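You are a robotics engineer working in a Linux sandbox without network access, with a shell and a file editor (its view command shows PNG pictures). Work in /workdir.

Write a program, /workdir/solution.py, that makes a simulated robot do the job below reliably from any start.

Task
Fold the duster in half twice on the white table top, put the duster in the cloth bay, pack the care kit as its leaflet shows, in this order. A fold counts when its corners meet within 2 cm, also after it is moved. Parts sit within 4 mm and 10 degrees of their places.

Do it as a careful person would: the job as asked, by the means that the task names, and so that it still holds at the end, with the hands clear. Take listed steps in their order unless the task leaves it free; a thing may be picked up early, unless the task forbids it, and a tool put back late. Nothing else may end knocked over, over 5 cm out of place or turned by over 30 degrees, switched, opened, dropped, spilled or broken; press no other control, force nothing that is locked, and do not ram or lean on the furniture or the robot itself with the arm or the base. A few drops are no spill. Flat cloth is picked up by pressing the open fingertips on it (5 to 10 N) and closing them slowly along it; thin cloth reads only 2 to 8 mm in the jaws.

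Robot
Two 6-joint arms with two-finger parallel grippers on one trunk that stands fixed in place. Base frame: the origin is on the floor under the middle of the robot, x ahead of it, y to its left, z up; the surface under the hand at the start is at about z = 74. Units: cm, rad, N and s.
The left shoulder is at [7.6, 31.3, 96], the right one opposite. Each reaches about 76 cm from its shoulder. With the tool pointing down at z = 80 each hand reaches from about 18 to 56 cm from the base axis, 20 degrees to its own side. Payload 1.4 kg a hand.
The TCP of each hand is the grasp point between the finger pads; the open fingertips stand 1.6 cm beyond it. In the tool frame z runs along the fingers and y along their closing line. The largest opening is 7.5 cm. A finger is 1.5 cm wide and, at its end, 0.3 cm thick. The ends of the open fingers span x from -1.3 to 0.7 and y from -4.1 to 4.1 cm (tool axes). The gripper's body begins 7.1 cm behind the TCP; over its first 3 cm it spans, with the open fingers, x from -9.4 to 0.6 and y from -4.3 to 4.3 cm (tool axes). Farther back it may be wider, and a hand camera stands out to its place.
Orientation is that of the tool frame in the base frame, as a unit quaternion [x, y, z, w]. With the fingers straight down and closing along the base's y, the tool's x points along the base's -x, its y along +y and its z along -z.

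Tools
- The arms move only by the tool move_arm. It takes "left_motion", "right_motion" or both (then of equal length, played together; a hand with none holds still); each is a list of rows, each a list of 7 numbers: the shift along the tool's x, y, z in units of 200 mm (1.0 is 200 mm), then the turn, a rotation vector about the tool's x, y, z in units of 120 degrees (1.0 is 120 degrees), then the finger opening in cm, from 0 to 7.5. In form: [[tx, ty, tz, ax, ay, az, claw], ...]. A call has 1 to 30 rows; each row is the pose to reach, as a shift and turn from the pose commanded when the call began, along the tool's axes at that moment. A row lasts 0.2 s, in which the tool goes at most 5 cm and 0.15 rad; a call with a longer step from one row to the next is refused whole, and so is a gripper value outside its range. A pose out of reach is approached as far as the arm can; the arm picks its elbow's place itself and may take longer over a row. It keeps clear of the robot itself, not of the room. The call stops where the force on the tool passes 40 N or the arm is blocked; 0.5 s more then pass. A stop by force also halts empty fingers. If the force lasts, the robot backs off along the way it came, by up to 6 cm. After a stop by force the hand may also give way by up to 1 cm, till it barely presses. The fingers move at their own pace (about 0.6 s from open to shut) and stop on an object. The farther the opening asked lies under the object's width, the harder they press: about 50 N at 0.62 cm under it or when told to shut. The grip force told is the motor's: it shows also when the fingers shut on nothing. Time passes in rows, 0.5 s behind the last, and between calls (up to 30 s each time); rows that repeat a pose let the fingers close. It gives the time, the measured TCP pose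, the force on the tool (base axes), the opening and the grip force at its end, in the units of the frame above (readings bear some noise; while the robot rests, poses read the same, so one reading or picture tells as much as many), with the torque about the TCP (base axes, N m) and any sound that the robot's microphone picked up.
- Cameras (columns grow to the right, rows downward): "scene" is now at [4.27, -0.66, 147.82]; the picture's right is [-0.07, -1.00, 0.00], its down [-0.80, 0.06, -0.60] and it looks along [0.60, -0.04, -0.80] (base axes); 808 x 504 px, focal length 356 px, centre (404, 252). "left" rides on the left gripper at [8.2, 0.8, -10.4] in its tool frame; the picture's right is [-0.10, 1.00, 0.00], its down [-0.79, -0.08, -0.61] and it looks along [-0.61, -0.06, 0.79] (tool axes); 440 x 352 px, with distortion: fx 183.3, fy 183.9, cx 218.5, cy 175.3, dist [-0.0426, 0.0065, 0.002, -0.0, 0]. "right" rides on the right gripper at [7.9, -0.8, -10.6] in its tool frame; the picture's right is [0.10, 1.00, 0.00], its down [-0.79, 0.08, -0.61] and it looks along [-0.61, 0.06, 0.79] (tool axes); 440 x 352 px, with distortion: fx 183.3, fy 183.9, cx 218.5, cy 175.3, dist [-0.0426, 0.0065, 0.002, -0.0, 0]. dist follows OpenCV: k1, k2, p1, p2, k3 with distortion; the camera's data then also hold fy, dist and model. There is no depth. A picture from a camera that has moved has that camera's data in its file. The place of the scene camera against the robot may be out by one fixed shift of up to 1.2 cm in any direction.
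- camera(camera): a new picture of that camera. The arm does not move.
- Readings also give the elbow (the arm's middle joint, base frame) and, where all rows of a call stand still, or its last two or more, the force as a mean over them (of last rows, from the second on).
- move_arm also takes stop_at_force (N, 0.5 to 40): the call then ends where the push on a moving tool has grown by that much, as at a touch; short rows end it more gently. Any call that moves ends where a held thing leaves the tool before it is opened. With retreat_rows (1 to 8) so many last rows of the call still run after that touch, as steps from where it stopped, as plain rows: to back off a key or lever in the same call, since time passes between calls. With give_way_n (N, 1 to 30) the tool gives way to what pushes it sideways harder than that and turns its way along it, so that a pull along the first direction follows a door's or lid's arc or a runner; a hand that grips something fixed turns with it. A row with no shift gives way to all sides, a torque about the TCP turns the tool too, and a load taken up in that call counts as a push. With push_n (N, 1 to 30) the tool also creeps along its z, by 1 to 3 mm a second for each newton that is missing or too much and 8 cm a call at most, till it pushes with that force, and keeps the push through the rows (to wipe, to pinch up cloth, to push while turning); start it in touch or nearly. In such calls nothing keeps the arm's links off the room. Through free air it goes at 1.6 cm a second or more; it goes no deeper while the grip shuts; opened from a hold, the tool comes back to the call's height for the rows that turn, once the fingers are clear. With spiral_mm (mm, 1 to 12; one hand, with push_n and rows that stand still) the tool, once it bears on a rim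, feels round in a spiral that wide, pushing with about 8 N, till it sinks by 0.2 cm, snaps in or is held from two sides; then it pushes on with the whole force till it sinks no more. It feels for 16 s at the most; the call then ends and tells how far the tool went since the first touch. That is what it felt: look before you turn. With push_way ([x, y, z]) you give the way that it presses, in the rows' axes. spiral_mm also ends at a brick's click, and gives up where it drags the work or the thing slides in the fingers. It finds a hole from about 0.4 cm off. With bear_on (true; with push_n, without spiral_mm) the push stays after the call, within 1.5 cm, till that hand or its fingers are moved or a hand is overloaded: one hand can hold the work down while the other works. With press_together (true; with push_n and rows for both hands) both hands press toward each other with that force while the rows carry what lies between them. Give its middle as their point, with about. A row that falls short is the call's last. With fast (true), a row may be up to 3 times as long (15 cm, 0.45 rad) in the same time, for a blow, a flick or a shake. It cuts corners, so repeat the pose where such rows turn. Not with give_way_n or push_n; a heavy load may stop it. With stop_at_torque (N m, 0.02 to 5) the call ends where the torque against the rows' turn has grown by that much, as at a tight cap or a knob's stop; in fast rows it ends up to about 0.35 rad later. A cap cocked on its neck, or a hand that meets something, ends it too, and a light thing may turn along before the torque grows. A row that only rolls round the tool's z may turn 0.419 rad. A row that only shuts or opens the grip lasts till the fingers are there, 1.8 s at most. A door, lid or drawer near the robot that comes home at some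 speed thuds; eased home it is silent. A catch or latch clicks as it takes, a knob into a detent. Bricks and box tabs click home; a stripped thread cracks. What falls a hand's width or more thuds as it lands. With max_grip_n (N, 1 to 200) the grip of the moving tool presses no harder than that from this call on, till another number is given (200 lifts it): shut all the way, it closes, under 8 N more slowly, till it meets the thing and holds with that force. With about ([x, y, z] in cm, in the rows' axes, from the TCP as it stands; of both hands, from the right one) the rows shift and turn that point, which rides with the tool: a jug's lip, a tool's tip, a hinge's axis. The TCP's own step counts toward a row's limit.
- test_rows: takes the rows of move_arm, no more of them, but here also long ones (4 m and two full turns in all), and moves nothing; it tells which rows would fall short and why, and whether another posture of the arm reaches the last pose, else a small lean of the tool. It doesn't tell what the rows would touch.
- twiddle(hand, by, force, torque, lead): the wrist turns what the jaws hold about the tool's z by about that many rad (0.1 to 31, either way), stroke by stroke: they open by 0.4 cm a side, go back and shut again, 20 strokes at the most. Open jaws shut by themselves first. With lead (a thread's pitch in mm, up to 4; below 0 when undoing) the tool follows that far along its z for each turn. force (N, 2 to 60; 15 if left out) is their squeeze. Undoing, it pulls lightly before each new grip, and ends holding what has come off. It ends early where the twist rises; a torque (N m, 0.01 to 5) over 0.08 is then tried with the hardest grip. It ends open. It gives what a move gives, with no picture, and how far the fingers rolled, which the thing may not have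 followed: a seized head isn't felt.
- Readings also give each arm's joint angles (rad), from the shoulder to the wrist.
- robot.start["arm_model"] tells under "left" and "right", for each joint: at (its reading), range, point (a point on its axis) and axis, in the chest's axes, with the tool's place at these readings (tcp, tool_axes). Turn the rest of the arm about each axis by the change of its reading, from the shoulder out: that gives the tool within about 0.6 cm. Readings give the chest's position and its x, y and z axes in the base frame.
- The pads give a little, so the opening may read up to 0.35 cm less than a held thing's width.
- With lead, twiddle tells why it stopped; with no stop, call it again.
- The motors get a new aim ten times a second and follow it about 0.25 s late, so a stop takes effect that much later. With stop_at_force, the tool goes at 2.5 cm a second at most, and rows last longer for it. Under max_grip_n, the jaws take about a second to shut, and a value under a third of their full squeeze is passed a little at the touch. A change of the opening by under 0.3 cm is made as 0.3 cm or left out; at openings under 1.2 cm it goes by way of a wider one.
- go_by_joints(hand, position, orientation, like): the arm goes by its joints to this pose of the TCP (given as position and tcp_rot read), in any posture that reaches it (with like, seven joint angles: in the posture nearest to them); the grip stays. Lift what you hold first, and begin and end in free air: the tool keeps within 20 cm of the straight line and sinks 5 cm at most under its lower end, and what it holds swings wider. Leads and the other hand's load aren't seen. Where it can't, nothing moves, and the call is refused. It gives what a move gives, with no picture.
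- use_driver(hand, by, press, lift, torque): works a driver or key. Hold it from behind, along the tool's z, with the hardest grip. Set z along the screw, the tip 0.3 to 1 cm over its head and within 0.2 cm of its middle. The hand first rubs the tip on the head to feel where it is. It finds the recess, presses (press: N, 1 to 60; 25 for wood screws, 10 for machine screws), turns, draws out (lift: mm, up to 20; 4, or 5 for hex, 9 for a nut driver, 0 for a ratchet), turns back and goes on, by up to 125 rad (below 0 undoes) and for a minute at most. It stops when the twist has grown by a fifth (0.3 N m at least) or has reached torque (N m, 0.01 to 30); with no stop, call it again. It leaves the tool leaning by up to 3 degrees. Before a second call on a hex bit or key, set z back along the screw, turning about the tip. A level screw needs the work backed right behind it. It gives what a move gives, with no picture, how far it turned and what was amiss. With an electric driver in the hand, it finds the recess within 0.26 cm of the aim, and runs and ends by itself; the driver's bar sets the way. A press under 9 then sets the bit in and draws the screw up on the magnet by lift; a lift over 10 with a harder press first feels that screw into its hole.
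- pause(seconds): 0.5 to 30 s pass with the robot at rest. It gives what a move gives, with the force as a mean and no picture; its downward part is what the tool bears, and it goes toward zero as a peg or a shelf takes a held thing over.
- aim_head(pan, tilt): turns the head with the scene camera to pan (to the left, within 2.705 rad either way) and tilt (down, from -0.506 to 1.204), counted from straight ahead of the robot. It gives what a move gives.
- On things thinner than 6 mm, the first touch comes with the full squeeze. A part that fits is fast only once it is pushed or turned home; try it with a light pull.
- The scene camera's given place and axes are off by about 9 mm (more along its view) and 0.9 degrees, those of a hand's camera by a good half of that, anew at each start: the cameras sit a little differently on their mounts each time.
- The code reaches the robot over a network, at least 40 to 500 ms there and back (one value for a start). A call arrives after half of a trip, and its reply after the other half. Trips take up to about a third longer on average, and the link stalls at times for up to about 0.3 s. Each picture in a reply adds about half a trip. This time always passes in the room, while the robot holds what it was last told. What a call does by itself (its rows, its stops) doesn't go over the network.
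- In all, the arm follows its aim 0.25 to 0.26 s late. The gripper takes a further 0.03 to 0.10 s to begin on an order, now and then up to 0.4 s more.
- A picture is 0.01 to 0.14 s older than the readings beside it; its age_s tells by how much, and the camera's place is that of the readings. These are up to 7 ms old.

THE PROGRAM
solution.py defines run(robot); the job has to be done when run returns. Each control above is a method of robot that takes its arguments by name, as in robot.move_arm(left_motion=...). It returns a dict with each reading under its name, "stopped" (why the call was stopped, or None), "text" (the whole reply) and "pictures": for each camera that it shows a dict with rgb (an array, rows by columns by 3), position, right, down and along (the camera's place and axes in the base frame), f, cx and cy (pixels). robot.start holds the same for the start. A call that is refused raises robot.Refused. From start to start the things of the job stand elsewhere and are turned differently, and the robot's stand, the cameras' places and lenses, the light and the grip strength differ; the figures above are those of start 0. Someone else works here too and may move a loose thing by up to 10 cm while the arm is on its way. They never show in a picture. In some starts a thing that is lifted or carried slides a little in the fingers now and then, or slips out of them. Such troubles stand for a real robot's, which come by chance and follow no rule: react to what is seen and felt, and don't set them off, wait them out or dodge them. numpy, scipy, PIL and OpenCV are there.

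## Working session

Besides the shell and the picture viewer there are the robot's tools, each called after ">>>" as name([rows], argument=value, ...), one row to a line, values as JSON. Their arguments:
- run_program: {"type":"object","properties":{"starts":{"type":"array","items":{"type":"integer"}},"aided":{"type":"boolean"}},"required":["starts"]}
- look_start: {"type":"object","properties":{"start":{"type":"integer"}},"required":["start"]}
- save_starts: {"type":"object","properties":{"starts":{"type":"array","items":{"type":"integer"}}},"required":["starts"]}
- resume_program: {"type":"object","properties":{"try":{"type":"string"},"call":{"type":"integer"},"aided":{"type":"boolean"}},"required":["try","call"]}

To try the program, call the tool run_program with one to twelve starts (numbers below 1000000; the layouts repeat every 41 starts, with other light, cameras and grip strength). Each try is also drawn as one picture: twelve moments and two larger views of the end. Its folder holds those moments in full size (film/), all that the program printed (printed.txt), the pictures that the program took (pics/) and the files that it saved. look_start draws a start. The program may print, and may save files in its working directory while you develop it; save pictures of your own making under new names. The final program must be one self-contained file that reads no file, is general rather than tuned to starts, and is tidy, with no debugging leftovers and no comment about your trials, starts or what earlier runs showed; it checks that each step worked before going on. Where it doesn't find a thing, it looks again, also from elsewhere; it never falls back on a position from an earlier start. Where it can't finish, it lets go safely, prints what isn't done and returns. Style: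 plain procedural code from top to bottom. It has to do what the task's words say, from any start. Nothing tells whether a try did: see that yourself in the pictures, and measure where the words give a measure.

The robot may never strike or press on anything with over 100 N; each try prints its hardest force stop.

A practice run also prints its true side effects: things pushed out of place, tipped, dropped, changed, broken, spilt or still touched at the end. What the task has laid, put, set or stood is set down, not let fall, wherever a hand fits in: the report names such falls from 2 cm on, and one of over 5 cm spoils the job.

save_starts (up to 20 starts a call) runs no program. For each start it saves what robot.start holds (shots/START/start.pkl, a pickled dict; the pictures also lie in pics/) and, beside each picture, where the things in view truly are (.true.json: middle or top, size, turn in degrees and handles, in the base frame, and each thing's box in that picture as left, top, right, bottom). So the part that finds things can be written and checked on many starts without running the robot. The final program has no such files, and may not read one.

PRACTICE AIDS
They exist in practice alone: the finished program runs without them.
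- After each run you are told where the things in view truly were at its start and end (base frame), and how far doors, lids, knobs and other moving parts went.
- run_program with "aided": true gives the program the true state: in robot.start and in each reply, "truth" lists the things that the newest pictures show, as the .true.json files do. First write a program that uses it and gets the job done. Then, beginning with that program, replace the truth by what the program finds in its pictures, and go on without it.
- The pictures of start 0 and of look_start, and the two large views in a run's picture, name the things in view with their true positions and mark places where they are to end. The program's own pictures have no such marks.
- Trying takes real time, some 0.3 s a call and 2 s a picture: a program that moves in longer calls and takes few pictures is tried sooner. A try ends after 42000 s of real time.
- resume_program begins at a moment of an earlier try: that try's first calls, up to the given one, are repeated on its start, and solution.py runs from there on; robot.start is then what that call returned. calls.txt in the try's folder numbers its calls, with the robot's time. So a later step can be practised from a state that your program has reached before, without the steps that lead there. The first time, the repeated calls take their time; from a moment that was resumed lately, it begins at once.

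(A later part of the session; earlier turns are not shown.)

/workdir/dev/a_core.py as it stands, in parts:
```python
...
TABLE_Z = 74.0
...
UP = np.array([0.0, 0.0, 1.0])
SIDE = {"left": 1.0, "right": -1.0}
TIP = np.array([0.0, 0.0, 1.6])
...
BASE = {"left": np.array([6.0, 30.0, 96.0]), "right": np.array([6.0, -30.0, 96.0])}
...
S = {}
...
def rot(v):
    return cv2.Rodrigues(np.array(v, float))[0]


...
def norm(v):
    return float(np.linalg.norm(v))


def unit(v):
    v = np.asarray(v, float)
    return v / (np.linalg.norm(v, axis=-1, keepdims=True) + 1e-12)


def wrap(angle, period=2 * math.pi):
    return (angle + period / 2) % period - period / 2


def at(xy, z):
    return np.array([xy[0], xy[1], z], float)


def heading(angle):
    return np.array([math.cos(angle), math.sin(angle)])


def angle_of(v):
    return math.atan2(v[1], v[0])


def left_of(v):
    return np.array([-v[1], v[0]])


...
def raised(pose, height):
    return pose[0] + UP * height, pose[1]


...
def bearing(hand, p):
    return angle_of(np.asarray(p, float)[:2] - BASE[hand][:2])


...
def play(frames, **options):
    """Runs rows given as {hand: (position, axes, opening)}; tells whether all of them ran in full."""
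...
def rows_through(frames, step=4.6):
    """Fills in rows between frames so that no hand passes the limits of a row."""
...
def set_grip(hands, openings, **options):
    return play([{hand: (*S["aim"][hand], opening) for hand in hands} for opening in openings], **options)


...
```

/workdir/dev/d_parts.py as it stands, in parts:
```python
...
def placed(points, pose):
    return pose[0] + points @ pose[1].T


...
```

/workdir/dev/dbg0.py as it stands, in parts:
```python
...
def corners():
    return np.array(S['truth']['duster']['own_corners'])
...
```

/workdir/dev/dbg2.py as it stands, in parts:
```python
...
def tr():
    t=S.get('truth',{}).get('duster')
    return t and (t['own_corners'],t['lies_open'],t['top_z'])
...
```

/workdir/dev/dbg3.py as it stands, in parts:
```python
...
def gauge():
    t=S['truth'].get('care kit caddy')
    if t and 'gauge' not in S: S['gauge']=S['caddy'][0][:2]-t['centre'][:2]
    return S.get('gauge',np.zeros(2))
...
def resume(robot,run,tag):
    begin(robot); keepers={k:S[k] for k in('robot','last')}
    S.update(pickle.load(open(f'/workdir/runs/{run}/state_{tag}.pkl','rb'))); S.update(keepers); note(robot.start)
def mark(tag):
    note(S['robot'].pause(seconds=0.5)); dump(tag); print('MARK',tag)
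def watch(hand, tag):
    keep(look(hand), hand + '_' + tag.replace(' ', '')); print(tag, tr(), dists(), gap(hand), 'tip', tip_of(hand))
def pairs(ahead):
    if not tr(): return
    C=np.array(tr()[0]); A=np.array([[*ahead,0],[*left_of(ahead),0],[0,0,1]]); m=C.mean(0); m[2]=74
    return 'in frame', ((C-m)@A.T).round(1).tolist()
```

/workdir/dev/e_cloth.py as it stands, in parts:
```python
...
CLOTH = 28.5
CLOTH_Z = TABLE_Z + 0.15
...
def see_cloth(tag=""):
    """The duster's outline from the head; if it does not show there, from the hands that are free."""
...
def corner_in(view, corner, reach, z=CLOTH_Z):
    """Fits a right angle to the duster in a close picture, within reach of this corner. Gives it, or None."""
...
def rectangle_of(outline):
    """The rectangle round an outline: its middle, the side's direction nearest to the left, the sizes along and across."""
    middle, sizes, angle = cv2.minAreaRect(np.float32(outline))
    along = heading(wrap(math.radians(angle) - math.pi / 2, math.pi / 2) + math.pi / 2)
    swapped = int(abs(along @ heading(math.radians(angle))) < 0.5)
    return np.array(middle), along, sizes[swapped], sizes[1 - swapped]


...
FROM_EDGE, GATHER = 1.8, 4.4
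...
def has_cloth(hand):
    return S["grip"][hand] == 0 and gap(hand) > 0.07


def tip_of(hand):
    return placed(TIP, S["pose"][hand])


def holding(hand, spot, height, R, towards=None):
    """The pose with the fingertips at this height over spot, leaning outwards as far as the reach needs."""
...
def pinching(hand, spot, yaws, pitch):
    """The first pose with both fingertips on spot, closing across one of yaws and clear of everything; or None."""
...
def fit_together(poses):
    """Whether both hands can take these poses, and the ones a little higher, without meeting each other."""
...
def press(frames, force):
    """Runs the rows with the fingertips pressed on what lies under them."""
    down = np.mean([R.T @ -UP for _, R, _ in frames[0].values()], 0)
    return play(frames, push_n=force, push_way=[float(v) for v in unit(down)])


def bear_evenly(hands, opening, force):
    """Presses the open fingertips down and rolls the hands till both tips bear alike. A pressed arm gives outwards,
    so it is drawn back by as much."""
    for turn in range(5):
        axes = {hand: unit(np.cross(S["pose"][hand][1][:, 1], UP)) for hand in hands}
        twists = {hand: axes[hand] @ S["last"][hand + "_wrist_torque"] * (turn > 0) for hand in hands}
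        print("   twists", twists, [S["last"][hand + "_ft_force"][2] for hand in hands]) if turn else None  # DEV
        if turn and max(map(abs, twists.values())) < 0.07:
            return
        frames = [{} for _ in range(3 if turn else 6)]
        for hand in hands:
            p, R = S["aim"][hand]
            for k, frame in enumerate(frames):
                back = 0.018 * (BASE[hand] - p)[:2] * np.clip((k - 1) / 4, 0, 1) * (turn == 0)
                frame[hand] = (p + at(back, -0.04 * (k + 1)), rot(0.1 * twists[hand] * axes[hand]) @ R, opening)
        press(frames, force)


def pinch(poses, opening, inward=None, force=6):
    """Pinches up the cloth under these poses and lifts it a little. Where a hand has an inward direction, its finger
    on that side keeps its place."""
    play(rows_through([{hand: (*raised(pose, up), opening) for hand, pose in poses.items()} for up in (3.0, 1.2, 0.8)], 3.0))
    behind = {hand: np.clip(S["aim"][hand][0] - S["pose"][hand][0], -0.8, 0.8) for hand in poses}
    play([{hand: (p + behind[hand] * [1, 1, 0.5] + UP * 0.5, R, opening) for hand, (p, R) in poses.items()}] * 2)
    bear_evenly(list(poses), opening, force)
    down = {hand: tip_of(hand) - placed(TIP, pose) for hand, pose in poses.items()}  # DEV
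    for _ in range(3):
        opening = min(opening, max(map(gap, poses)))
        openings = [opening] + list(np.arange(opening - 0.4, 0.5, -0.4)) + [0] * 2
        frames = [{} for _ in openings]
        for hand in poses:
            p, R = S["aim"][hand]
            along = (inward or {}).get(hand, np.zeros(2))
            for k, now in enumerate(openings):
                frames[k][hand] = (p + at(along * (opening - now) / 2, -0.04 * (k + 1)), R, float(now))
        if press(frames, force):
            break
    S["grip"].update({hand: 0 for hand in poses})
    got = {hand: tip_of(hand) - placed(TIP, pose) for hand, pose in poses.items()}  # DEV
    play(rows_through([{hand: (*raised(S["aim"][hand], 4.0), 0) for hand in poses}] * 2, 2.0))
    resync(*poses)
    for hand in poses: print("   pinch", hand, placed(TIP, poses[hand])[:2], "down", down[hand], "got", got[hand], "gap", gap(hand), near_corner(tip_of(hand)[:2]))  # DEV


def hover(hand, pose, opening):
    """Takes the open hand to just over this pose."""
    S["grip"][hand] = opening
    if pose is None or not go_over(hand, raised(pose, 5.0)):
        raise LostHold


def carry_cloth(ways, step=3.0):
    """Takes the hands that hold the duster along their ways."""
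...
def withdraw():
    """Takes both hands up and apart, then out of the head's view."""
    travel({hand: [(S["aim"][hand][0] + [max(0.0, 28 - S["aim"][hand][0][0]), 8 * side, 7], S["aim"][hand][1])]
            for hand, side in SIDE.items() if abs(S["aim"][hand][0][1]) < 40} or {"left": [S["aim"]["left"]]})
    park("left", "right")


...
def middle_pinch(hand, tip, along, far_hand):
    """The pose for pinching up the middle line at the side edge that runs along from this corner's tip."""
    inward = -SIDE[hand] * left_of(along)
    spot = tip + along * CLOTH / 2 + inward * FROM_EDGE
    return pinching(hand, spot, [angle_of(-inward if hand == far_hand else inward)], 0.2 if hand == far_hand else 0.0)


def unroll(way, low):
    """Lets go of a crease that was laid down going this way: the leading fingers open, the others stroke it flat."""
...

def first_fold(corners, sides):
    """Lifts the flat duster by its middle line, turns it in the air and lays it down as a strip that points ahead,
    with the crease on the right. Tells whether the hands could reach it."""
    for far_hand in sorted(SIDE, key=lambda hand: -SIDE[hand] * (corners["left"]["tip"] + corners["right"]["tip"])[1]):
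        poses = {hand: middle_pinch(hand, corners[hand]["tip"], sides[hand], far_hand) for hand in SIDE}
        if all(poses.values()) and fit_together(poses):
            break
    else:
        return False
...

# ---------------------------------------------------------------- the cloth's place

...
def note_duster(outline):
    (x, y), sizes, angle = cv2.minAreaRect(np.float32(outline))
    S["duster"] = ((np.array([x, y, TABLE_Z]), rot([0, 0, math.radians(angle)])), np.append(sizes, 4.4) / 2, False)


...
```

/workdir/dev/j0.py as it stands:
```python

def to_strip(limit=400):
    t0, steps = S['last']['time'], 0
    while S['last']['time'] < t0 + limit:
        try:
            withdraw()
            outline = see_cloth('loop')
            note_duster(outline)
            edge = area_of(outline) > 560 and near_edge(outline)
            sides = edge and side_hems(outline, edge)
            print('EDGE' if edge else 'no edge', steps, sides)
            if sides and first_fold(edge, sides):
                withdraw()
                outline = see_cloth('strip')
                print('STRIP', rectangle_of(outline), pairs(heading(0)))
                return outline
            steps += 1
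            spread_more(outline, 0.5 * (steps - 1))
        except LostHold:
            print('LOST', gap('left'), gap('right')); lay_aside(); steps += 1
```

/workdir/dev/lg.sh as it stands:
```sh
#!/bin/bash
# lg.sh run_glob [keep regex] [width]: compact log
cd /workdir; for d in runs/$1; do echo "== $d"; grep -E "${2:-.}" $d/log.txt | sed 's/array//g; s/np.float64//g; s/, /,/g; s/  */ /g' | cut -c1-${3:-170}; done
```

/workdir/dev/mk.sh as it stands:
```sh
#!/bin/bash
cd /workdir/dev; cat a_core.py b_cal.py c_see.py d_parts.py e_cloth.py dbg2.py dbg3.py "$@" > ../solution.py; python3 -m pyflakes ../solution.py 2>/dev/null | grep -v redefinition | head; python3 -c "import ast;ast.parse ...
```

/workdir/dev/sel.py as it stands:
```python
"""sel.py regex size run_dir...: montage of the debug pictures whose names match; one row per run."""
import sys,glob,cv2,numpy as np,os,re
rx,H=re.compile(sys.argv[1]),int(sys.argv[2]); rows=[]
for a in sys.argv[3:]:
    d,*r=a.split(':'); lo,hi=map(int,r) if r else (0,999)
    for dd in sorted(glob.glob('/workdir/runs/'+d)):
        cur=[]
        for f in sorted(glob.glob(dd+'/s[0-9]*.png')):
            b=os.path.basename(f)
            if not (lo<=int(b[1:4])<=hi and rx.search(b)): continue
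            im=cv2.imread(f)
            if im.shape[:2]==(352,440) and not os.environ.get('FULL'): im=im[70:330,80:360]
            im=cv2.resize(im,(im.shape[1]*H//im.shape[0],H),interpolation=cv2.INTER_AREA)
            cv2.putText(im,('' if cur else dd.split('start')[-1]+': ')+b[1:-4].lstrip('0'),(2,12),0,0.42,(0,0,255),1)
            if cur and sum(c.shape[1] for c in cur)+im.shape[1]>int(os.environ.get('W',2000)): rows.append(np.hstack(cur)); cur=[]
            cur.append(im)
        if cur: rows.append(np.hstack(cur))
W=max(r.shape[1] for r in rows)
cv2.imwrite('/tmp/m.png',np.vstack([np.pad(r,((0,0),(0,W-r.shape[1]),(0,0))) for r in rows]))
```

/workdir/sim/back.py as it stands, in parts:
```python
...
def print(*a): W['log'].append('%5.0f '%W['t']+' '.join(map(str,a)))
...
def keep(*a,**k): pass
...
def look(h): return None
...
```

View /tmp/m.png

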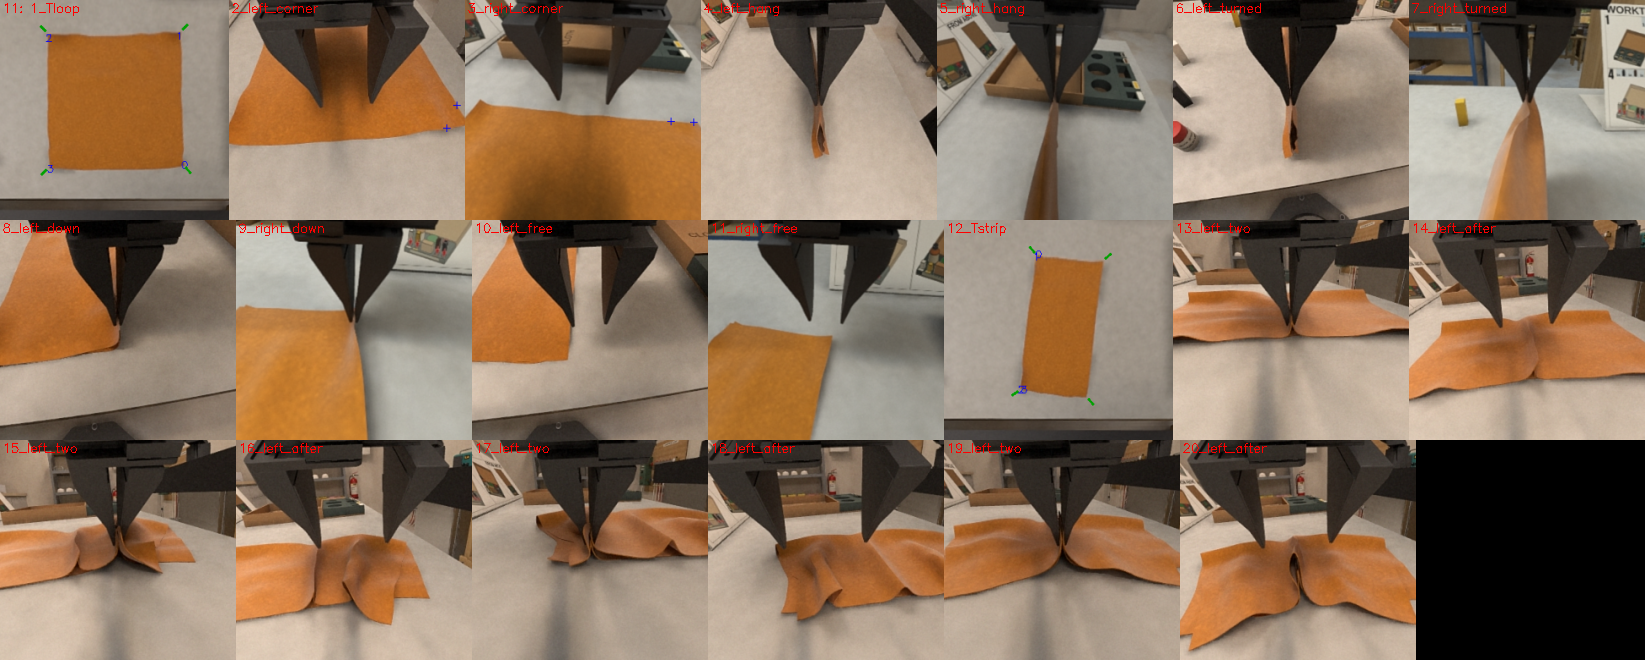

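```bash
cd /workdir
grep -n pause runs/053_start11/calls.txt | tail -2
python3 - <<'E'
s=open('dev/e_cloth.py').read()
a=s.index('def bear_evenly('); b=s.index('def pinch(poses')
s=s[:a]+'''def bear_evenly(poses, opening, force):
    """Presses the open fingertips down at these poses and rolls the hands till both tips bear alike. A pressed arm
    gives outwards and along its fingers, so it is drawn back by as much."""
    shifts = {hand: 0.018 * (BASE[hand] - p)[:2] - 1.3 * R[:2, 2] for hand, (p, R) in poses.items()}
    turns = {hand: at(0.025 * left_of(heading(bearing(hand, p))), 0) for hand, (p, R) in poses.items()}
    for rows in (7, 3, 3, 3, 3, 3):
        press([{hand: (S["aim"][hand][0] + at(shifts[hand] * share, -0.04 * (k + 1)),
                       rot(turns[hand] * share) @ S["aim"][hand][1], opening) for hand in poses}
               for k, share in enumerate(np.linspace(0, 1, rows) if rows > 3 else np.ones(rows))], force)
        bearing_well = []
        for hand, pose in poses.items():
            axis = unit(np.cross(pose[1][:, 1], UP))
            twist, load = axis @ S["last"][hand + "_wrist_torque"], S["last"][hand + "_ft_force"][2]
            lever = np.clip(100 * twist / max(load, 3.0) / (opening / 2), -1, 1)
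            shifts[hand], turns[hand] = 0.5 * (placed(TIP, pose) - tip_of(hand))[:2], 0.024 * lever * axis
            bearing_well.append(abs(lever) < 0.45 and load > 0.7 * force)
            print("   bear", hand, "%.2f" % lever, load, -2 * shifts[hand])  # DEV
        if all(bearing_well):
            return


'''+s[b:]
s=s.replace("bear_evenly(list(poses), opening, force)","bear_evenly(poses, opening, force)")
a=s.index('def first_fold('); b=s.index("# ---------------------------------------------------------------- the cloth's place")
s=s[:a]+'''def double_over(poses, crease, way):
    """Lifts the duster that the hands hold at these poses along its middle line, and turns it in the air. Then lays it
    down going this way till the middle line lies at crease."""
    ends = [placed(TIP, poses[hand])[:2] for hand in SIDE]
    middle, across = (ends[0] + ends[1]) / 2, ends[0] - ends[1]
    turn = min((wrap(angle_of(side * left_of(way)) - angle_of(across)) for side in (1, -1)), key=abs)
    length = CLOTH / 2 - 2.6
    hang = crease - way * (length + 3)

    def ways(stations):
        return {hand: [holding(hand, spot + side * norm(across) / 2 * heading(angle_of(across) + share * turn), height,
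                               rot([0, 0, share * turn]) @ poses[hand][1])
                       for spot, height, share in stations] for hand, side in SIDE.items()}

    carry_cloth(ways([(middle, length + 3, 0)]), 2.0)
    for hand in SIDE: watch(hand, "hang")  # DEV
    carry_cloth(ways([(middle + share * (hang - middle), length + 3, share) for share in np.linspace(0.1, 1, 10)]
                     + [(hang, length + 2.5, 1)] * 4), 2.0)
    carry_cloth(ways([(hang + way * gone, height, 1) for gone, height in
                      ((1.5, length - 1), (length + 1.5, 2.0), (length + 3, 1.3))]), 1.5)
    for hand in SIDE: watch(hand, "down")  # DEV
    unroll({hand: way for hand in SIDE}, 1.1)
    for hand in SIDE: watch(hand, "free")  # DEV


def first_fold(corners, sides):
    """Folds the flat duster into a strip that points ahead, with the crease on the right. Tells whether the hands
    could reach it."""
    for far_hand in sorted(SIDE, key=lambda hand: -SIDE[hand] * (corners["left"]["tip"] + corners["right"]["tip"])[1]):
        poses = {hand: middle_pinch(hand, corners[hand]["tip"], sides[hand], far_hand) for hand in SIDE}
        if all(poses.values()) and fit_together(poses):
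            break
    else:
        return False
    for hand in SIDE:
        hover(hand, poses[hand], GATHER)
    hands = list(SIDE)
    for _ in range(2):
        seen = {hand: corner_in(look(hand), corners[hand], 1.5) for hand in hands}
        aims = {hand: corner and middle_pinch(hand, corner["tip"], sides[hand], far_hand) for hand, corner in seen.items()}
        if not all(aims.values()):
            raise LostHold
        pinch(aims, GATHER)
        poses.update(aims)
        hands = [hand for hand in SIDE if not has_cloth(hand)]
        if not hands:
            break
        play(rows_through([{hand: (*raised(poses[hand], 5.0), GATHER) for hand in hands}] * 3))
    else:
        raise LostHold
    crease = [S["zone"][0] + CLOTH / 2 + 3 * (far_hand == "left"), -2 if far_hand == "left" else max(-11, S["table"][1] - 9)]
    double_over(poses, np.array(crease), heading(0.44 * SIDE[far_hand] - math.pi / 2))
    return True


def second_fold(outline, opening=6.0, force=6, inset=1.8):
    """Folds the strip into a square with the second crease ahead."""
    middle, along, width, length = rectangle_of(outline)
    ahead = -left_of(along)
    spots = {hand: middle + along * side * (width / 2 - inset) for hand, side in SIDE.items()}
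    poses = {hand: pinching(hand, spots[hand], [angle_of(-along * side)], 0.6) for hand, side in SIDE.items()}
    print('fit', fit_together(poses))  # DEV
    for hand in SIDE:
        hover(hand, poses[hand], opening)
    C = np.array(tr()[0])[:, :2] + gauge(); print('off', (middle - C.mean(0)) @ ahead); true = -((middle - C.mean(0)) @ ahead) * ahead  # DEV
    for hand in SIDE:
        keep(look(hand), hand + '_over', [at(middle + along * a * width / 2 + ahead * b * length / 2, CLOTH_Z) for a in (1, -1) for b in (1, -1)])  # DEV
        poses[hand] = (poses[hand][0] + at(true, 0), poses[hand][1])
    pinch(poses, opening, None, force)
    double_over(poses, np.array([S["zone"][0] + 19, max(-6, S["table"][1] - 4)]), heading(0.1))


'''+s[b:]
open('dev/e_cloth.py','w').write(s)
E
cat >> dev/dbg3.py <<'E'
def variant():
    import os
    for k in range(1000):
        try: os.mkdir(f'/tmp/variant/{k}'); return k
        except FileExistsError: pass
E
cat > dev/j4.py <<'E'

def run(robot):
    resume(robot, '053_start11', 'strip')
    k = variant(); args = [(6.0, 6, 1.8), (4.6, 6, 1.8), (7.4, 6, 1.8)][k]; print('VARIANT', args)
    outline = see_cloth('strip'); note_duster(outline)
    second_fold(outline, *args)
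    withdraw()
    outline = see_cloth('quarter'); print('QUARTER', rectangle_of(outline), pairs(heading(0)))
    mark('quarter')
E
rm -rf /tmp/variant; mkdir -p /tmp/variant; chmod 777 /tmp/variant; dev/mk.sh j0.py j4.py
```

```text
261:261 394.6 s pause
340:340 510.4 s pause
```

>>> resume_program(try="053_start11", call=340, aided=true)

```text
start 11: the program ran to its end; ended at 568 s after 35 calls; force stops 0; side effects: none; picture: runs/054_start11/film.png
truly, at the start (base frame, cm): duster middle [52.4, -10.5, 76.5], its own corners [[47.9, -13.5, 74.1], [56.0, -19.0, 74.1], [47.2, -16.3, 78.2], [48.5, 1.3, 74.1]], 22% lying open; white table top top [56.0, -12.0, 74.0], turned -90.0 degrees; cloth bay top [49.5, -44.5, 74.4], turned -90.0 degrees; worktop oil bottle middle [30.3, 18.4, 79.6], turned 161.0 degrees; green beeswax tin middle [56.3, 16.6, 76.3], turned 119.0 degrees; touch up pot middle [37.6, 0.8, 76.9], turned 123.0 degrees; cork block middle [27.1, 9.8, 77.7], turned 121.0 degrees; brown filler stick middle [44.5, 14.9, 77.0], turned -80.0 degrees; white filler stick middle [51.9, 28.7, 77.0], turned 129.0 degrees; black filler stick middle [38.8, 24.9, 77.0], turned -58.0 degrees; yellow filler stick middle [68.0, 16.4, 77.0], turned -164.0 degrees; care kit caddy middle [43.1, -44.5, 75.7], turned -90.0 degrees; folded shorts middle [41.0, 68.8, 76.4], turned -89.0 degrees; folded shorts middle [40.4, 67.9, 74.8], turned -91.0 degrees
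truly, at the end (base frame, cm): duster middle [42.3, -7.4, 74.8], its own corners [[36.9, -4.3, 74.1], [39.4, -1.1, 74.1], [35.1, -0.5, 74.3], [35.3, -4.9, 74.1]], 27% lying open; white table top top [56.0, -12.0, 74.0], turned -90.0 degrees; cloth bay top [49.5, -44.5, 74.4], turned -90.0 degrees; worktop oil bottle middle [33.9, 32.2, 79.6], turned -168.0 degrees; green beeswax tin middle [55.3, 38.3, 76.3], turned 143.0 degrees; touch up pot middle [30.0, 22.2, 76.9], turned 148.0 degrees; cork block middle [43.9, 38.2, 77.7], turned -167.0 degrees; brown filler stick middle [29.9, 40.3, 77.0], turned -65.0 degrees; white filler stick middle [51.9, 28.7, 77.0], turned 129.0 degrees; black filler stick middle [38.8, 24.9, 77.0], turned -58.0 degrees; yellow filler stick middle [68.0, 16.4, 77.0], turned -164.0 degrees; care kit caddy middle [43.1, -44.5, 75.7], turned -90.0 degrees; folded shorts middle [41.0, 68.8, 76.4], turned -89.0 degrees; folded shorts middle [40.4, 67.9, 74.8], turned -91.0 degrees
```

```bash
cd /workdir; dev/lg.sh '054*' . 200; W=1800 python3 dev/sel.py . 220 '054*'
```

```text
== runs/054_start11
 510.4 VARIANT (6.0,6,1.8)
 510.4 top 1 strip ([[56.6,-2.5,74.4],[56.1,-2.0,74.4],[27.2,1.4,75.2],[27.1,0.7,74.1]],0.52,75.5) area 430 [0.7,29.1,1.3,29.7,29.7,29.1]
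 510.4 fit True
 527.0 off 0.12486562214286132
 533.1 bear left -0.68 3.6 [-0.12 0.14]
 533.1 bear right 1.00 4.1 [ 0.14 -0.16]
 534.4 bear left -0.30 6.0 [-0.07 0.1 ]
 534.4 bear right 0.06 7.3 [ 0.17 -0.11]
 540.5 pinch left [40.38 -1.78] down [-0.07 0.1 0.05] got [ 0.48 -0.54 0.02] gap 0.18 (3,([-13.7, 2.5]))
 540.5 pinch right [ 39.05 -13.1 ] down [ 0.17 -0.11 0.22] got [0.44 0.12 0.18] gap 0.21 (3,([-12.4, 13.7]))
 542.7 hang ([[44.5,-3.8,74.1],[42.7,-0.7,75.7],[39.6,-0.2,75.4],[38.6,-3.8,74.1]],0.1,90.0) [3.9,3.2,4.0,5.9,6.2,5.4] 0.18 tip [40.64 -1.9 88.5 ]
 542.7 hang ([[44.5,-3.8,74.1],[44.0,-1.3,75.8],[39.6,-0.2,75.4],[38.6,-3.8,74.1]],0.1,90.0) [3.1,4.6,4.0,5.9,6.2,6.2] 0.21 tip [ 39.17 -12.82 88.51]
 550.8 down ([[36.8,-4.2,74.3],[37.2,-0.8,74.1],[32.4,0.0,74.1],[35.4,-4.8,74.1]],0.24,77.8) [3.4,4.9,5.7,1.5,6.1,4.4] 0.18 tip [43.77 -0.32 76.03]
 550.8 down ([[36.8,-4.2,74.3],[37.2,-0.8,74.1],[32.4,0.0,74.1],[35.4,-4.8,74.1]],0.24,77.8) [3.4,4.9,5.7,1.5,6.1,4.4] 0.21 tip [ 44.78 -11.49 76.03]
 556.4 free ([[36.9,-4.3,74.1],[39.4,-1.1,74.1],[35.1,-0.5,74.3],[35.3,-4.9,74.1]],0.27,77.2) [4.1,4.3,4.4,1.7,4.2,5.6] 2.79 tip [48.41 1.32 80.02]
 556.4 free ([[36.9,-4.3,74.1],[39.4,-1.1,74.1],[35.1,-0.5,74.3],[35.3,-4.9,74.1]],0.27,77.2) [4.1,4.3,4.4,1.7,4.2,5.6] 2.76 tip [ 49.19 -11.69 79.91]
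 566.3 top 10 quarter ([[36.9,-4.3,74.1],[39.4,-1.1,74.1],[35.1,-0.5,74.3],[35.3,-4.9,74.1]],0.27,77.2) area 227 [4.1,4.3,4.4,1.7,4.2,5.6]
 566.3 QUARTER (([42.09,-7.29]),([-0.17, 0.99]),16.185304641723633,16.39808464050293) ('in frame',[[0.2,-1.6,0.1],[2.7,1.6,0.1],[-1.6,2.2,0.3],[-1.4,-2.2,0.1]])
 568.1 MARK quarter
```

View /tmp/m.png

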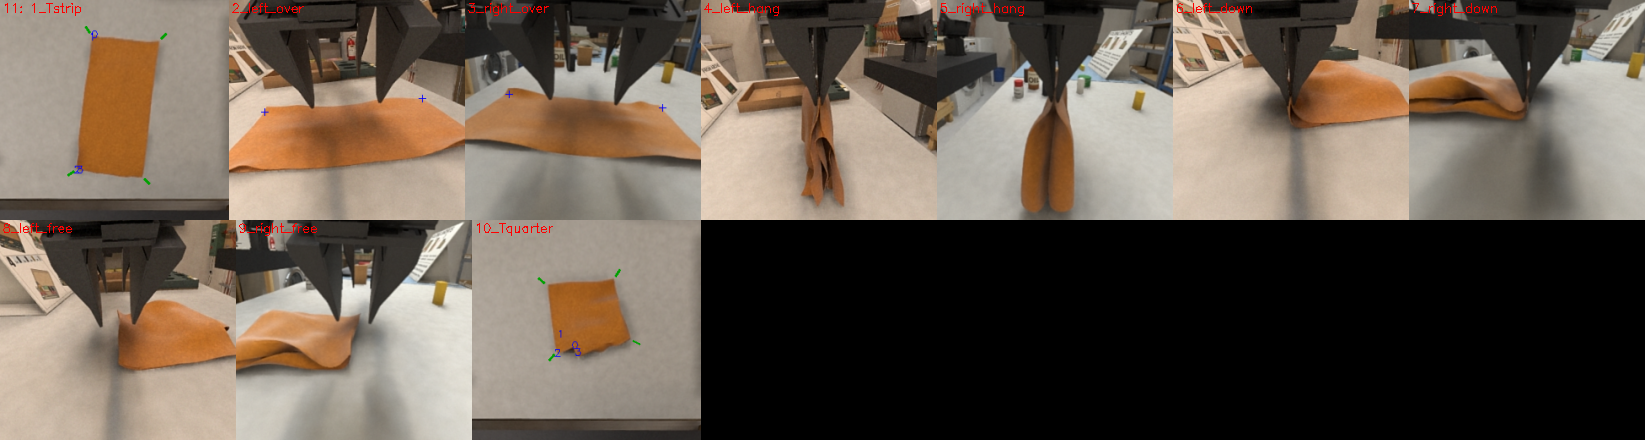

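```bash
cd /workdir
python3 - <<'E'
s=open('dev/e_cloth.py').read()
s=s.replace("def double_over(poses, crease, way):","def double_over(poses, crease, way, drag=3.0):")
s=s.replace("hang = crease - way * (length + 3)","hang = crease - way * (length + drag)")
s=s.replace("((1.5, length - 1), (length + 1.5, 2.0), (length + 3, 1.3))","((1.5, length - 1), (length + 1.5, 2.2), (length + drag, 1.3))")
open('dev/e_cloth.py','w').write(s)
E
cat > dev/j4.py <<'E'

def to_height(hands, h, opening=0):
    play(rows_through([{hand: (*raised(S['aim'][hand], TABLE_Z + h - tip_of(hand)[2]), opening) for hand in hands}] * 2, 2.0))

def run(robot):
    resume(robot, '053_start11', 'strip')
    k = 'ABCD'[variant()]; print('VARIANT', k)
    outline = see_cloth('strip'); note_duster(outline)
    middle, along, width, length = rectangle_of(outline); ahead = -left_of(along)
    def plan(hand, inset, dx=0): return pinching(hand, middle + along * SIDE[hand] * (width / 2 - inset) + ahead * dx, [angle_of(-along * SIDE[hand])], 0.6)
    poses = {'left': plan('left', 1.8), 'right': plan('right', 1.8)}
    w = 6.0
    if k == 'A':
        poses = {'left': plan('left', 2.2), 'right': plan('right', 1.2)}
        hover('right', poses['right'], w); hover('left', poses['left'], w)
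        pinch({'right': poses['right']}, w); to_height(['right'], 5.0); watch('left', 'cone')
        pinch({'left': poses['left']}, w); watch('left', 'got')
    if k == 'B':
        for hand in SIDE: hover(hand, poses[hand], w)
        pinch(poses, w); watch('left', 'first'); to_height(SIDE, 3.0); watch('left', 'tent'); to_height(SIDE, 1.0)
        set_grip(['left'], [1, 2, 3, 4, 4]); watch('left', 'open'); to_height(['left'], 0.45, 4); watch('left', 'low')
        set_grip(['left'], [3.5, 3, 2.5, 2, 1.5, 1, 0.5, 0, 0]); watch('left', 'got')
    if k == 'C':
        for hand in SIDE: hover(hand, poses[hand], w)
        pinch(poses, w, {hand: along * 1.6 for hand in SIDE}); watch('left', 'got')
        poses = {hand: (p + at(along * 4.8, 0), R) for hand, (p, R) in poses.items()}
    if k == 'D':
        poses = {'left': plan('left', 1.0), 'right': plan('right', 0.8)}
        for hand in SIDE: hover(hand, poses[hand], 7.4)
        pinch(poses, 7.4, None, 4); watch('left', 'got')
    double_over(poses, np.array([S["zone"][0] + 22, -6]), heading(0.0), 8)
    withdraw()
    outline = see_cloth('quarter'); print('QUARTER', rectangle_of(outline), pairs(heading(0)))
    mark('quarter')
E
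rm -rf /tmp/variant/*; dev/mk.sh j0.py j4.py
```

```text
(no output)
```

>>> resume_program(try="053_start11", call=340, aided=true)

```text
start 11: the program ran to its end; ended at 592 s after 49 calls; force stops 0; side effects: none; picture: runs/055_start11/film.png
truly, at the start (base frame, cm): duster middle [52.4, -10.5, 76.5], its own corners [[47.9, -13.5, 74.1], [56.0, -19.0, 74.1], [47.2, -16.3, 78.2], [48.5, 1.3, 74.1]], 22% lying open; white table top top [56.0, -12.0, 74.0], turned -90.0 degrees; cloth bay top [49.5, -44.5, 74.4], turned -90.0 degrees; worktop oil bottle middle [30.3, 18.4, 79.6], turned 161.0 degrees; green beeswax tin middle [56.3, 16.6, 76.3], turned 119.0 degrees; touch up pot middle [37.6, 0.8, 76.9], turned 123.0 degrees; cork block middle [27.1, 9.8, 77.7], turned 121.0 degrees; brown filler stick middle [44.5, 14.9, 77.0], turned -80.0 degrees; white filler stick middle [51.9, 28.7, 77.0], turned 129.0 degrees; black filler stick middle [38.8, 24.9, 77.0], turned -58.0 degrees; yellow filler stick middle [68.0, 16.4, 77.0], turned -164.0 degrees; care kit caddy middle [43.1, -44.5, 75.7], turned -90.0 degrees; folded shorts middle [41.0, 68.8, 76.4], turned -89.0 degrees; folded shorts middle [40.4, 67.9, 74.8], turned -91.0 degrees
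truly, at the end (base frame, cm): duster middle [46.3, -6.1, 74.9], its own corners [[41.7, -0.5, 74.2], [45.3, -0.1, 74.1], [38.7, 0.3, 74.1], [38.1, -2.7, 74.3]], 24% lying open; white table top top [56.0, -12.0, 74.0], turned -90.0 degrees; cloth bay top [49.5, -44.5, 74.4], turned -90.0 degrees; worktop oil bottle middle [33.9, 32.2, 79.6], turned -168.0 degrees; green beeswax tin middle [55.3, 38.3, 76.3], turned 143.0 degrees; touch up pot middle [30.0, 22.2, 76.9], turned 148.0 degrees; cork block middle [43.9, 38.2, 77.7], turned -167.0 degrees; brown filler stick middle [29.9, 40.3, 77.0], turned -65.0 degrees; white filler stick middle [51.9, 28.7, 77.0], turned 129.0 degrees; black filler stick middle [38.8, 24.9, 77.0], turned -58.0 degrees; yellow filler stick middle [68.0, 16.4, 77.0], turned -164.0 degrees; care kit caddy middle [43.1, -44.5, 75.7], turned -90.0 degrees; folded shorts middle [41.0, 68.8, 76.4], turned -89.0 degrees; folded shorts middle [40.4, 67.9, 74.8], turned -91.0 degrees
```

>>> resume_program(try="053_start11", call=340, aided=true)

```text
start 11: the program ran to its end; ended at 595 s after 47 calls; force stops 0; side effects: none; picture: runs/056_start11/film.png
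truly, at the start (base frame, cm): duster middle [52.4, -10.5, 76.5], its own corners [[47.9, -13.5, 74.1], [56.0, -19.0, 74.1], [47.2, -16.3, 78.2], [48.5, 1.3, 74.1]], 22% lying open; white table top top [56.0, -12.0, 74.0], turned -90.0 degrees; cloth bay top [49.5, -44.5, 74.4], turned -90.0 degrees; worktop oil bottle middle [30.3, 18.4, 79.6], turned 161.0 degrees; green beeswax tin middle [56.3, 16.6, 76.3], turned 119.0 degrees; touch up pot middle [37.6, 0.8, 76.9], turned 123.0 degrees; cork block middle [27.1, 9.8, 77.7], turned 121.0 degrees; brown filler stick middle [44.5, 14.9, 77.0], turned -80.0 degrees; white filler stick middle [51.9, 28.7, 77.0], turned 129.0 degrees; black filler stick middle [38.8, 24.9, 77.0], turned -58.0 degrees; yellow filler stick middle [68.0, 16.4, 77.0], turned -164.0 degrees; care kit caddy middle [43.1, -44.5, 75.7], turned -90.0 degrees; folded shorts middle [41.0, 68.8, 76.4], turned -89.0 degrees; folded shorts middle [40.4, 67.9, 74.8], turned -91.0 degrees
truly, at the end (base frame, cm): duster middle [46.1, -6.1, 74.5], its own corners [[40.9, -0.2, 74.2], [40.7, 1.0, 74.1], [39.0, 1.1, 74.5], [39.4, -2.6, 74.1]], 26% lying open; white table top top [56.0, -12.0, 74.0], turned -90.0 degrees; cloth bay top [49.5, -44.5, 74.4], turned -90.0 degrees; worktop oil bottle middle [33.9, 32.2, 79.6], turned -168.0 degrees; green beeswax tin middle [55.3, 38.3, 76.3], turned 143.0 degrees; touch up pot middle [30.0, 22.2, 76.9], turned 148.0 degrees; cork block middle [43.9, 38.2, 77.7], turned -167.0 degrees; brown filler stick middle [29.9, 40.3, 77.0], turned -65.0 degrees; white filler stick middle [51.9, 28.7, 77.0], turned 129.0 degrees; black filler stick middle [38.8, 24.9, 77.0], turned -58.0 degrees; yellow filler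 stick middle [68.0, 16.4, 77.0], turned -164.0 degrees; care kit caddy middle [43.1, -44.5, 75.7], turned -90.0 degrees; folded shorts middle [41.0, 68.8, 76.4], turned -89.0 degrees; folded shorts middle [40.4, 67.9, 74.8], turned -91.0 degrees
```

>>> resume_program(try="053_start11", call=340, aided=true)

```text
start 11: the program ran to its end; ended at 569 s after 34 calls; force stops 0; side effects: none; picture: runs/057_start11/film.png
truly, at the start (base frame, cm): duster middle [52.4, -10.5, 76.5], its own corners [[47.9, -13.5, 74.1], [56.0, -19.0, 74.1], [47.2, -16.3, 78.2], [48.5, 1.3, 74.1]], 22% lying open; white table top top [56.0, -12.0, 74.0], turned -90.0 degrees; cloth bay top [49.5, -44.5, 74.4], turned -90.0 degrees; worktop oil bottle middle [30.3, 18.4, 79.6], turned 161.0 degrees; green beeswax tin middle [56.3, 16.6, 76.3], turned 119.0 degrees; touch up pot middle [37.6, 0.8, 76.9], turned 123.0 degrees; cork block middle [27.1, 9.8, 77.7], turned 121.0 degrees; brown filler stick middle [44.5, 14.9, 77.0], turned -80.0 degrees; white filler stick middle [51.9, 28.7, 77.0], turned 129.0 degrees; black filler stick middle [38.8, 24.9, 77.0], turned -58.0 degrees; yellow filler stick middle [68.0, 16.4, 77.0], turned -164.0 degrees; care kit caddy middle [43.1, -44.5, 75.7], turned -90.0 degrees; folded shorts middle [41.0, 68.8, 76.4], turned -89.0 degrees; folded shorts middle [40.4, 67.9, 74.8], turned -91.0 degrees
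truly, at the end (base frame, cm): duster middle [47.0, -5.3, 74.3], its own corners [[40.3, 1.6, 74.1], [42.0, 1.8, 74.1], [40.3, 2.6, 74.7], [40.4, 2.0, 74.1]], 26% lying open; white table top top [56.0, -12.0, 74.0], turned -90.0 degrees; cloth bay top [49.5, -44.5, 74.4], turned -90.0 degrees; worktop oil bottle middle [33.9, 32.2, 79.6], turned -168.0 degrees; green beeswax tin middle [55.3, 38.3, 76.3], turned 143.0 degrees; touch up pot middle [30.0, 22.2, 76.9], turned 148.0 degrees; cork block middle [43.9, 38.2, 77.7], turned -167.0 degrees; brown filler stick middle [29.9, 40.3, 77.0], turned -65.0 degrees; white filler stick middle [51.9, 28.7, 77.0], turned 129.0 degrees; black filler stick middle [38.8, 24.9, 77.0], turned -58.0 degrees; yellow filler stick middle [68.0, 16.4, 77.0], turned -164.0 degrees; care kit caddy middle [43.1, -44.5, 75.7], turned -90.0 degrees; folded shorts middle [41.0, 68.8, 76.4], turned -89.0 degrees; folded shorts middle [40.4, 67.9, 74.8], turned -91.0 degrees
```

>>> resume_program(try="053_start11", call=340, aided=true)

```text
start 11: the program ran to its end; ended at 578 s after 38 calls; force stops 0; side effects: none; picture: runs/058_start11/film.png
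truly, at the start (base frame, cm): duster middle [52.4, -10.5, 76.5], its own corners [[47.9, -13.5, 74.1], [56.0, -19.0, 74.1], [47.2, -16.3, 78.2], [48.5, 1.3, 74.1]], 22% lying open; white table top top [56.0, -12.0, 74.0], turned -90.0 degrees; cloth bay top [49.5, -44.5, 74.4], turned -90.0 degrees; worktop oil bottle middle [30.3, 18.4, 79.6], turned 161.0 degrees; green beeswax tin middle [56.3, 16.6, 76.3], turned 119.0 degrees; touch up pot middle [37.6, 0.8, 76.9], turned 123.0 degrees; cork block middle [27.1, 9.8, 77.7], turned 121.0 degrees; brown filler stick middle [44.5, 14.9, 77.0], turned -80.0 degrees; white filler stick middle [51.9, 28.7, 77.0], turned 129.0 degrees; black filler stick middle [38.8, 24.9, 77.0], turned -58.0 degrees; yellow filler stick middle [68.0, 16.4, 77.0], turned -164.0 degrees; care kit caddy middle [43.1, -44.5, 75.7], turned -90.0 degrees; folded shorts middle [41.0, 68.8, 76.4], turned -89.0 degrees; folded shorts middle [40.4, 67.9, 74.8], turned -91.0 degrees
truly, at the end (base frame, cm): duster middle [45.4, -6.0, 74.4], its own corners [[37.3, -0.3, 74.1], [39.7, 1.0, 74.1], [39.6, 2.0, 74.4], [37.2, -0.3, 74.1]], 28% lying open; white table top top [56.0, -12.0, 74.0], turned -90.0 degrees; cloth bay top [49.5, -44.5, 74.4], turned -90.0 degrees; worktop oil bottle middle [33.9, 32.2, 79.6], turned -168.0 degrees; green beeswax tin middle [55.3, 38.3, 76.3], turned 143.0 degrees; touch up pot middle [30.0, 22.2, 76.9], turned 148.0 degrees; cork block middle [43.9, 38.2, 77.7], turned -167.0 degrees; brown filler stick middle [29.9, 40.3, 77.0], turned -65.0 degrees; white filler stick middle [51.9, 28.7, 77.0], turned 129.0 degrees; black filler stick middle [38.8, 24.9, 77.0], turned -58.0 degrees; yellow filler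 stick middle [68.0, 16.4, 77.0], turned -164.0 degrees; care kit caddy middle [43.1, -44.5, 75.7], turned -90.0 degrees; folded shorts middle [41.0, 68.8, 76.4], turned -89.0 degrees; folded shorts middle [40.4, 67.9, 74.8], turned -91.0 degrees
```

```bash
cd /workdir; dev/lg.sh '05[5-8]*' 'VARI|pinch|got|QUARTER|PLAY|down \(' 200 | uniq -w 60; W=2000 python3 dev/sel.py 'left|quarter' 190 '05[5-8]*'
```

```text
== runs/055_start11
 510.4 VARIANT A
 544.4 pinch right [ 39.11 -13.71] down [ 0.06 -0. 0.19] got [0.4 0.28 0.17] gap 0.21 (3,([-12.2, 14.9]))
 563.2 pinch left [40.46 -2.19] down [-0.23 0.1 -0.12] got [-0.07 0.07 -0.15] gap 0.27 (2,([-12.6, -0.9]))
 563.2 got ([[52.0,-3.4,74.3],[51.3,-3.1,74.5],[30.4,-0.8,74.8],[30.4,-0.9,74.1]],0.36,80.3) [0.8,21.0,0.7,21.7,21.8,21.0] 0.27 tip [39.79 -1.59 75.76]
 574.7 down ([[41.7,0.2,74.2],[45.2,0.1,74.1],[38.6,2.1,74.1],[37.7,-1.1,74.1]],0.19,79.9) [3.5,6.9,3.3,4.2,3.6,7.6] 0.27 tip [47.16 -0.43 76.05]
 590.0 QUARTER (([45.65,-6.52]),([-0.04, 1. ]),14.378421783447266,16.205644607543945) ('in frame',[[0.8,0.2,0.2],[4.3,0.6,0.1],[-2.2,1.0,0.1],[-2.9,-2.0,0.3]])
== runs/056_start11
 510.4 VARIANT B
 544.3 PLAY stopped in row 13 (left hand): the held thing left the tool; the commanded pose is now the measured one []
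 548.6 pinch left [40.51 -1.8 ] down [ 0.22 -0.15 0.02] got [ 1.08 -1.48 0.14] gap 0.33 (1,([14.2, 0.5]))
 548.6 pinch right [ 39.18 -13.11] down [0.08 0.08 0.19] got [0.71 0.66 0.28] gap 0.24 (1,([15.5,10.6]))
 565.6 got ([[55.5,-3.0,74.3],[53.5,-1.9,74.7],[33.0,2.9,74.8],[30.8,1.4,74.1]],0.43,77.5) [2.3,21.1,2.8,25.1,23.3,22.9] 0.27 tip [41.32 -2.88 74.66]
 577.2 down ([[40.1,1.5,74.1],[40.5,2.5,74.1],[38.6,3.7,74.4],[38.1,-0.6,74.1]],0.23,79.1) [1.1,2.3,4.3,2.9,2.7,3.9] 0.27 tip [47.19 -0.7 76.08]
 577.2 down ([[40.2,1.5,74.1],[40.5,2.5,74.1],[38.6,3.7,74.4],[38.1,-0.6,74.1]],0.23,79.1) [1.0,2.3,4.3,3.0,2.7,3.9] 0.24 tip [ 47.1 -11.53 75.96]
 592.7 QUARTER (([44.86,-6.2 ]),([-0.02, 1. ]),15.07148551940918,17.039432525634766) ('in frame',[[0.9,-0.0,0.2],[0.7,1.2,0.1],[-1.0,1.3,0.5],[-0.6,-2.4,0.1]])
== runs/057_start11
 510.4 VARIANT C
 540.3 pinch left [40.51 -1.8 ] down [ 0.1 -0.01 0.05] got [1.25 2.5 0.01] gap 0.48 (2,([-14.4, -1.4]))
 540.3 pinch right [ 39.18 -13.11] down [-0.08 -0.1 0.19] got [1.04 4.4 0.19] gap 0.24 (3,([-13.3, 9.4]))
 540.3 got ([[54.5,1.3,74.2],[54.2,1.6,74.3],[32.6,6.6,74.4],[30.4,5.0,74.1]],0.43,77.7) [0.4,22.2,2.7,24.4,22.5,24.0] 0.48 tip [40.33 2.7 75.14]
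 551.6 down ([[36.7,1.5,74.1],[38.7,1.7,74.1],[37.1,2.8,74.5],[36.8,1.9,74.1]],0.23,77.4) [2.0,2.0,1.0,0.4,1.4,1.9] 0.48 tip [47.22 0.21 76. ]
 566.9 QUARTER (([46.07,-5.82]),([0.11,0.99]),15.252455711364746,15.659782409667969) ('in frame',[[-0.5,-0.4,0.1],[1.2,-0.2,0.1],[-0.5,0.6,0.7],[-0.4,0.0,0.1]])
== runs/058_start11
 510.4 VARIANT D
 546.0 PLAY stopped in row 18 (right hand): the held thing left the tool; the commanded pose is now the measured one []
 549.7 pinch left [40.61 -1. ] down [ 0.13 -0.05 0.05] got [ 0.95 -1.07 0.16] gap 0.27 (1,([14. ,-0.3]))
 549.7 pinch right [ 39.06 -14.1 ] down [0.09 0.03 0.23] got [1.04 0.51 0.3 ] gap 0.24 (1,([15.3,11.6]))
 549.7 got ([[54.1,-3.7,74.1],[52.7,-2.9,74.8],[32.7,2.0,74.5],[30.1,0.3,74.1]],0.4,79.5) [1.8,20.6,3.1,24.3,22.1,22.8] 0.27 tip [40.87 -1.78 76.86]
 560.8 down ([[37.4,0.3,74.1],[39.8,1.4,74.1],[37.9,2.9,74.6],[36.0,0.7,74.1]],0.24,78.2) [2.6,2.5,2.9,1.5,2.7,3.9] 0.27 tip [47.14 0.06 76.26]
 576.2 QUARTER (([44.62,-5.94]),([0.,1.]),15.624998092651367,16.749996185302734) ('in frame',[[-1.2,-0.9,0.1],[1.2,0.4,0.1],[1.1,1.4,0.4],[-1.2,-0.9,0.1]])
```

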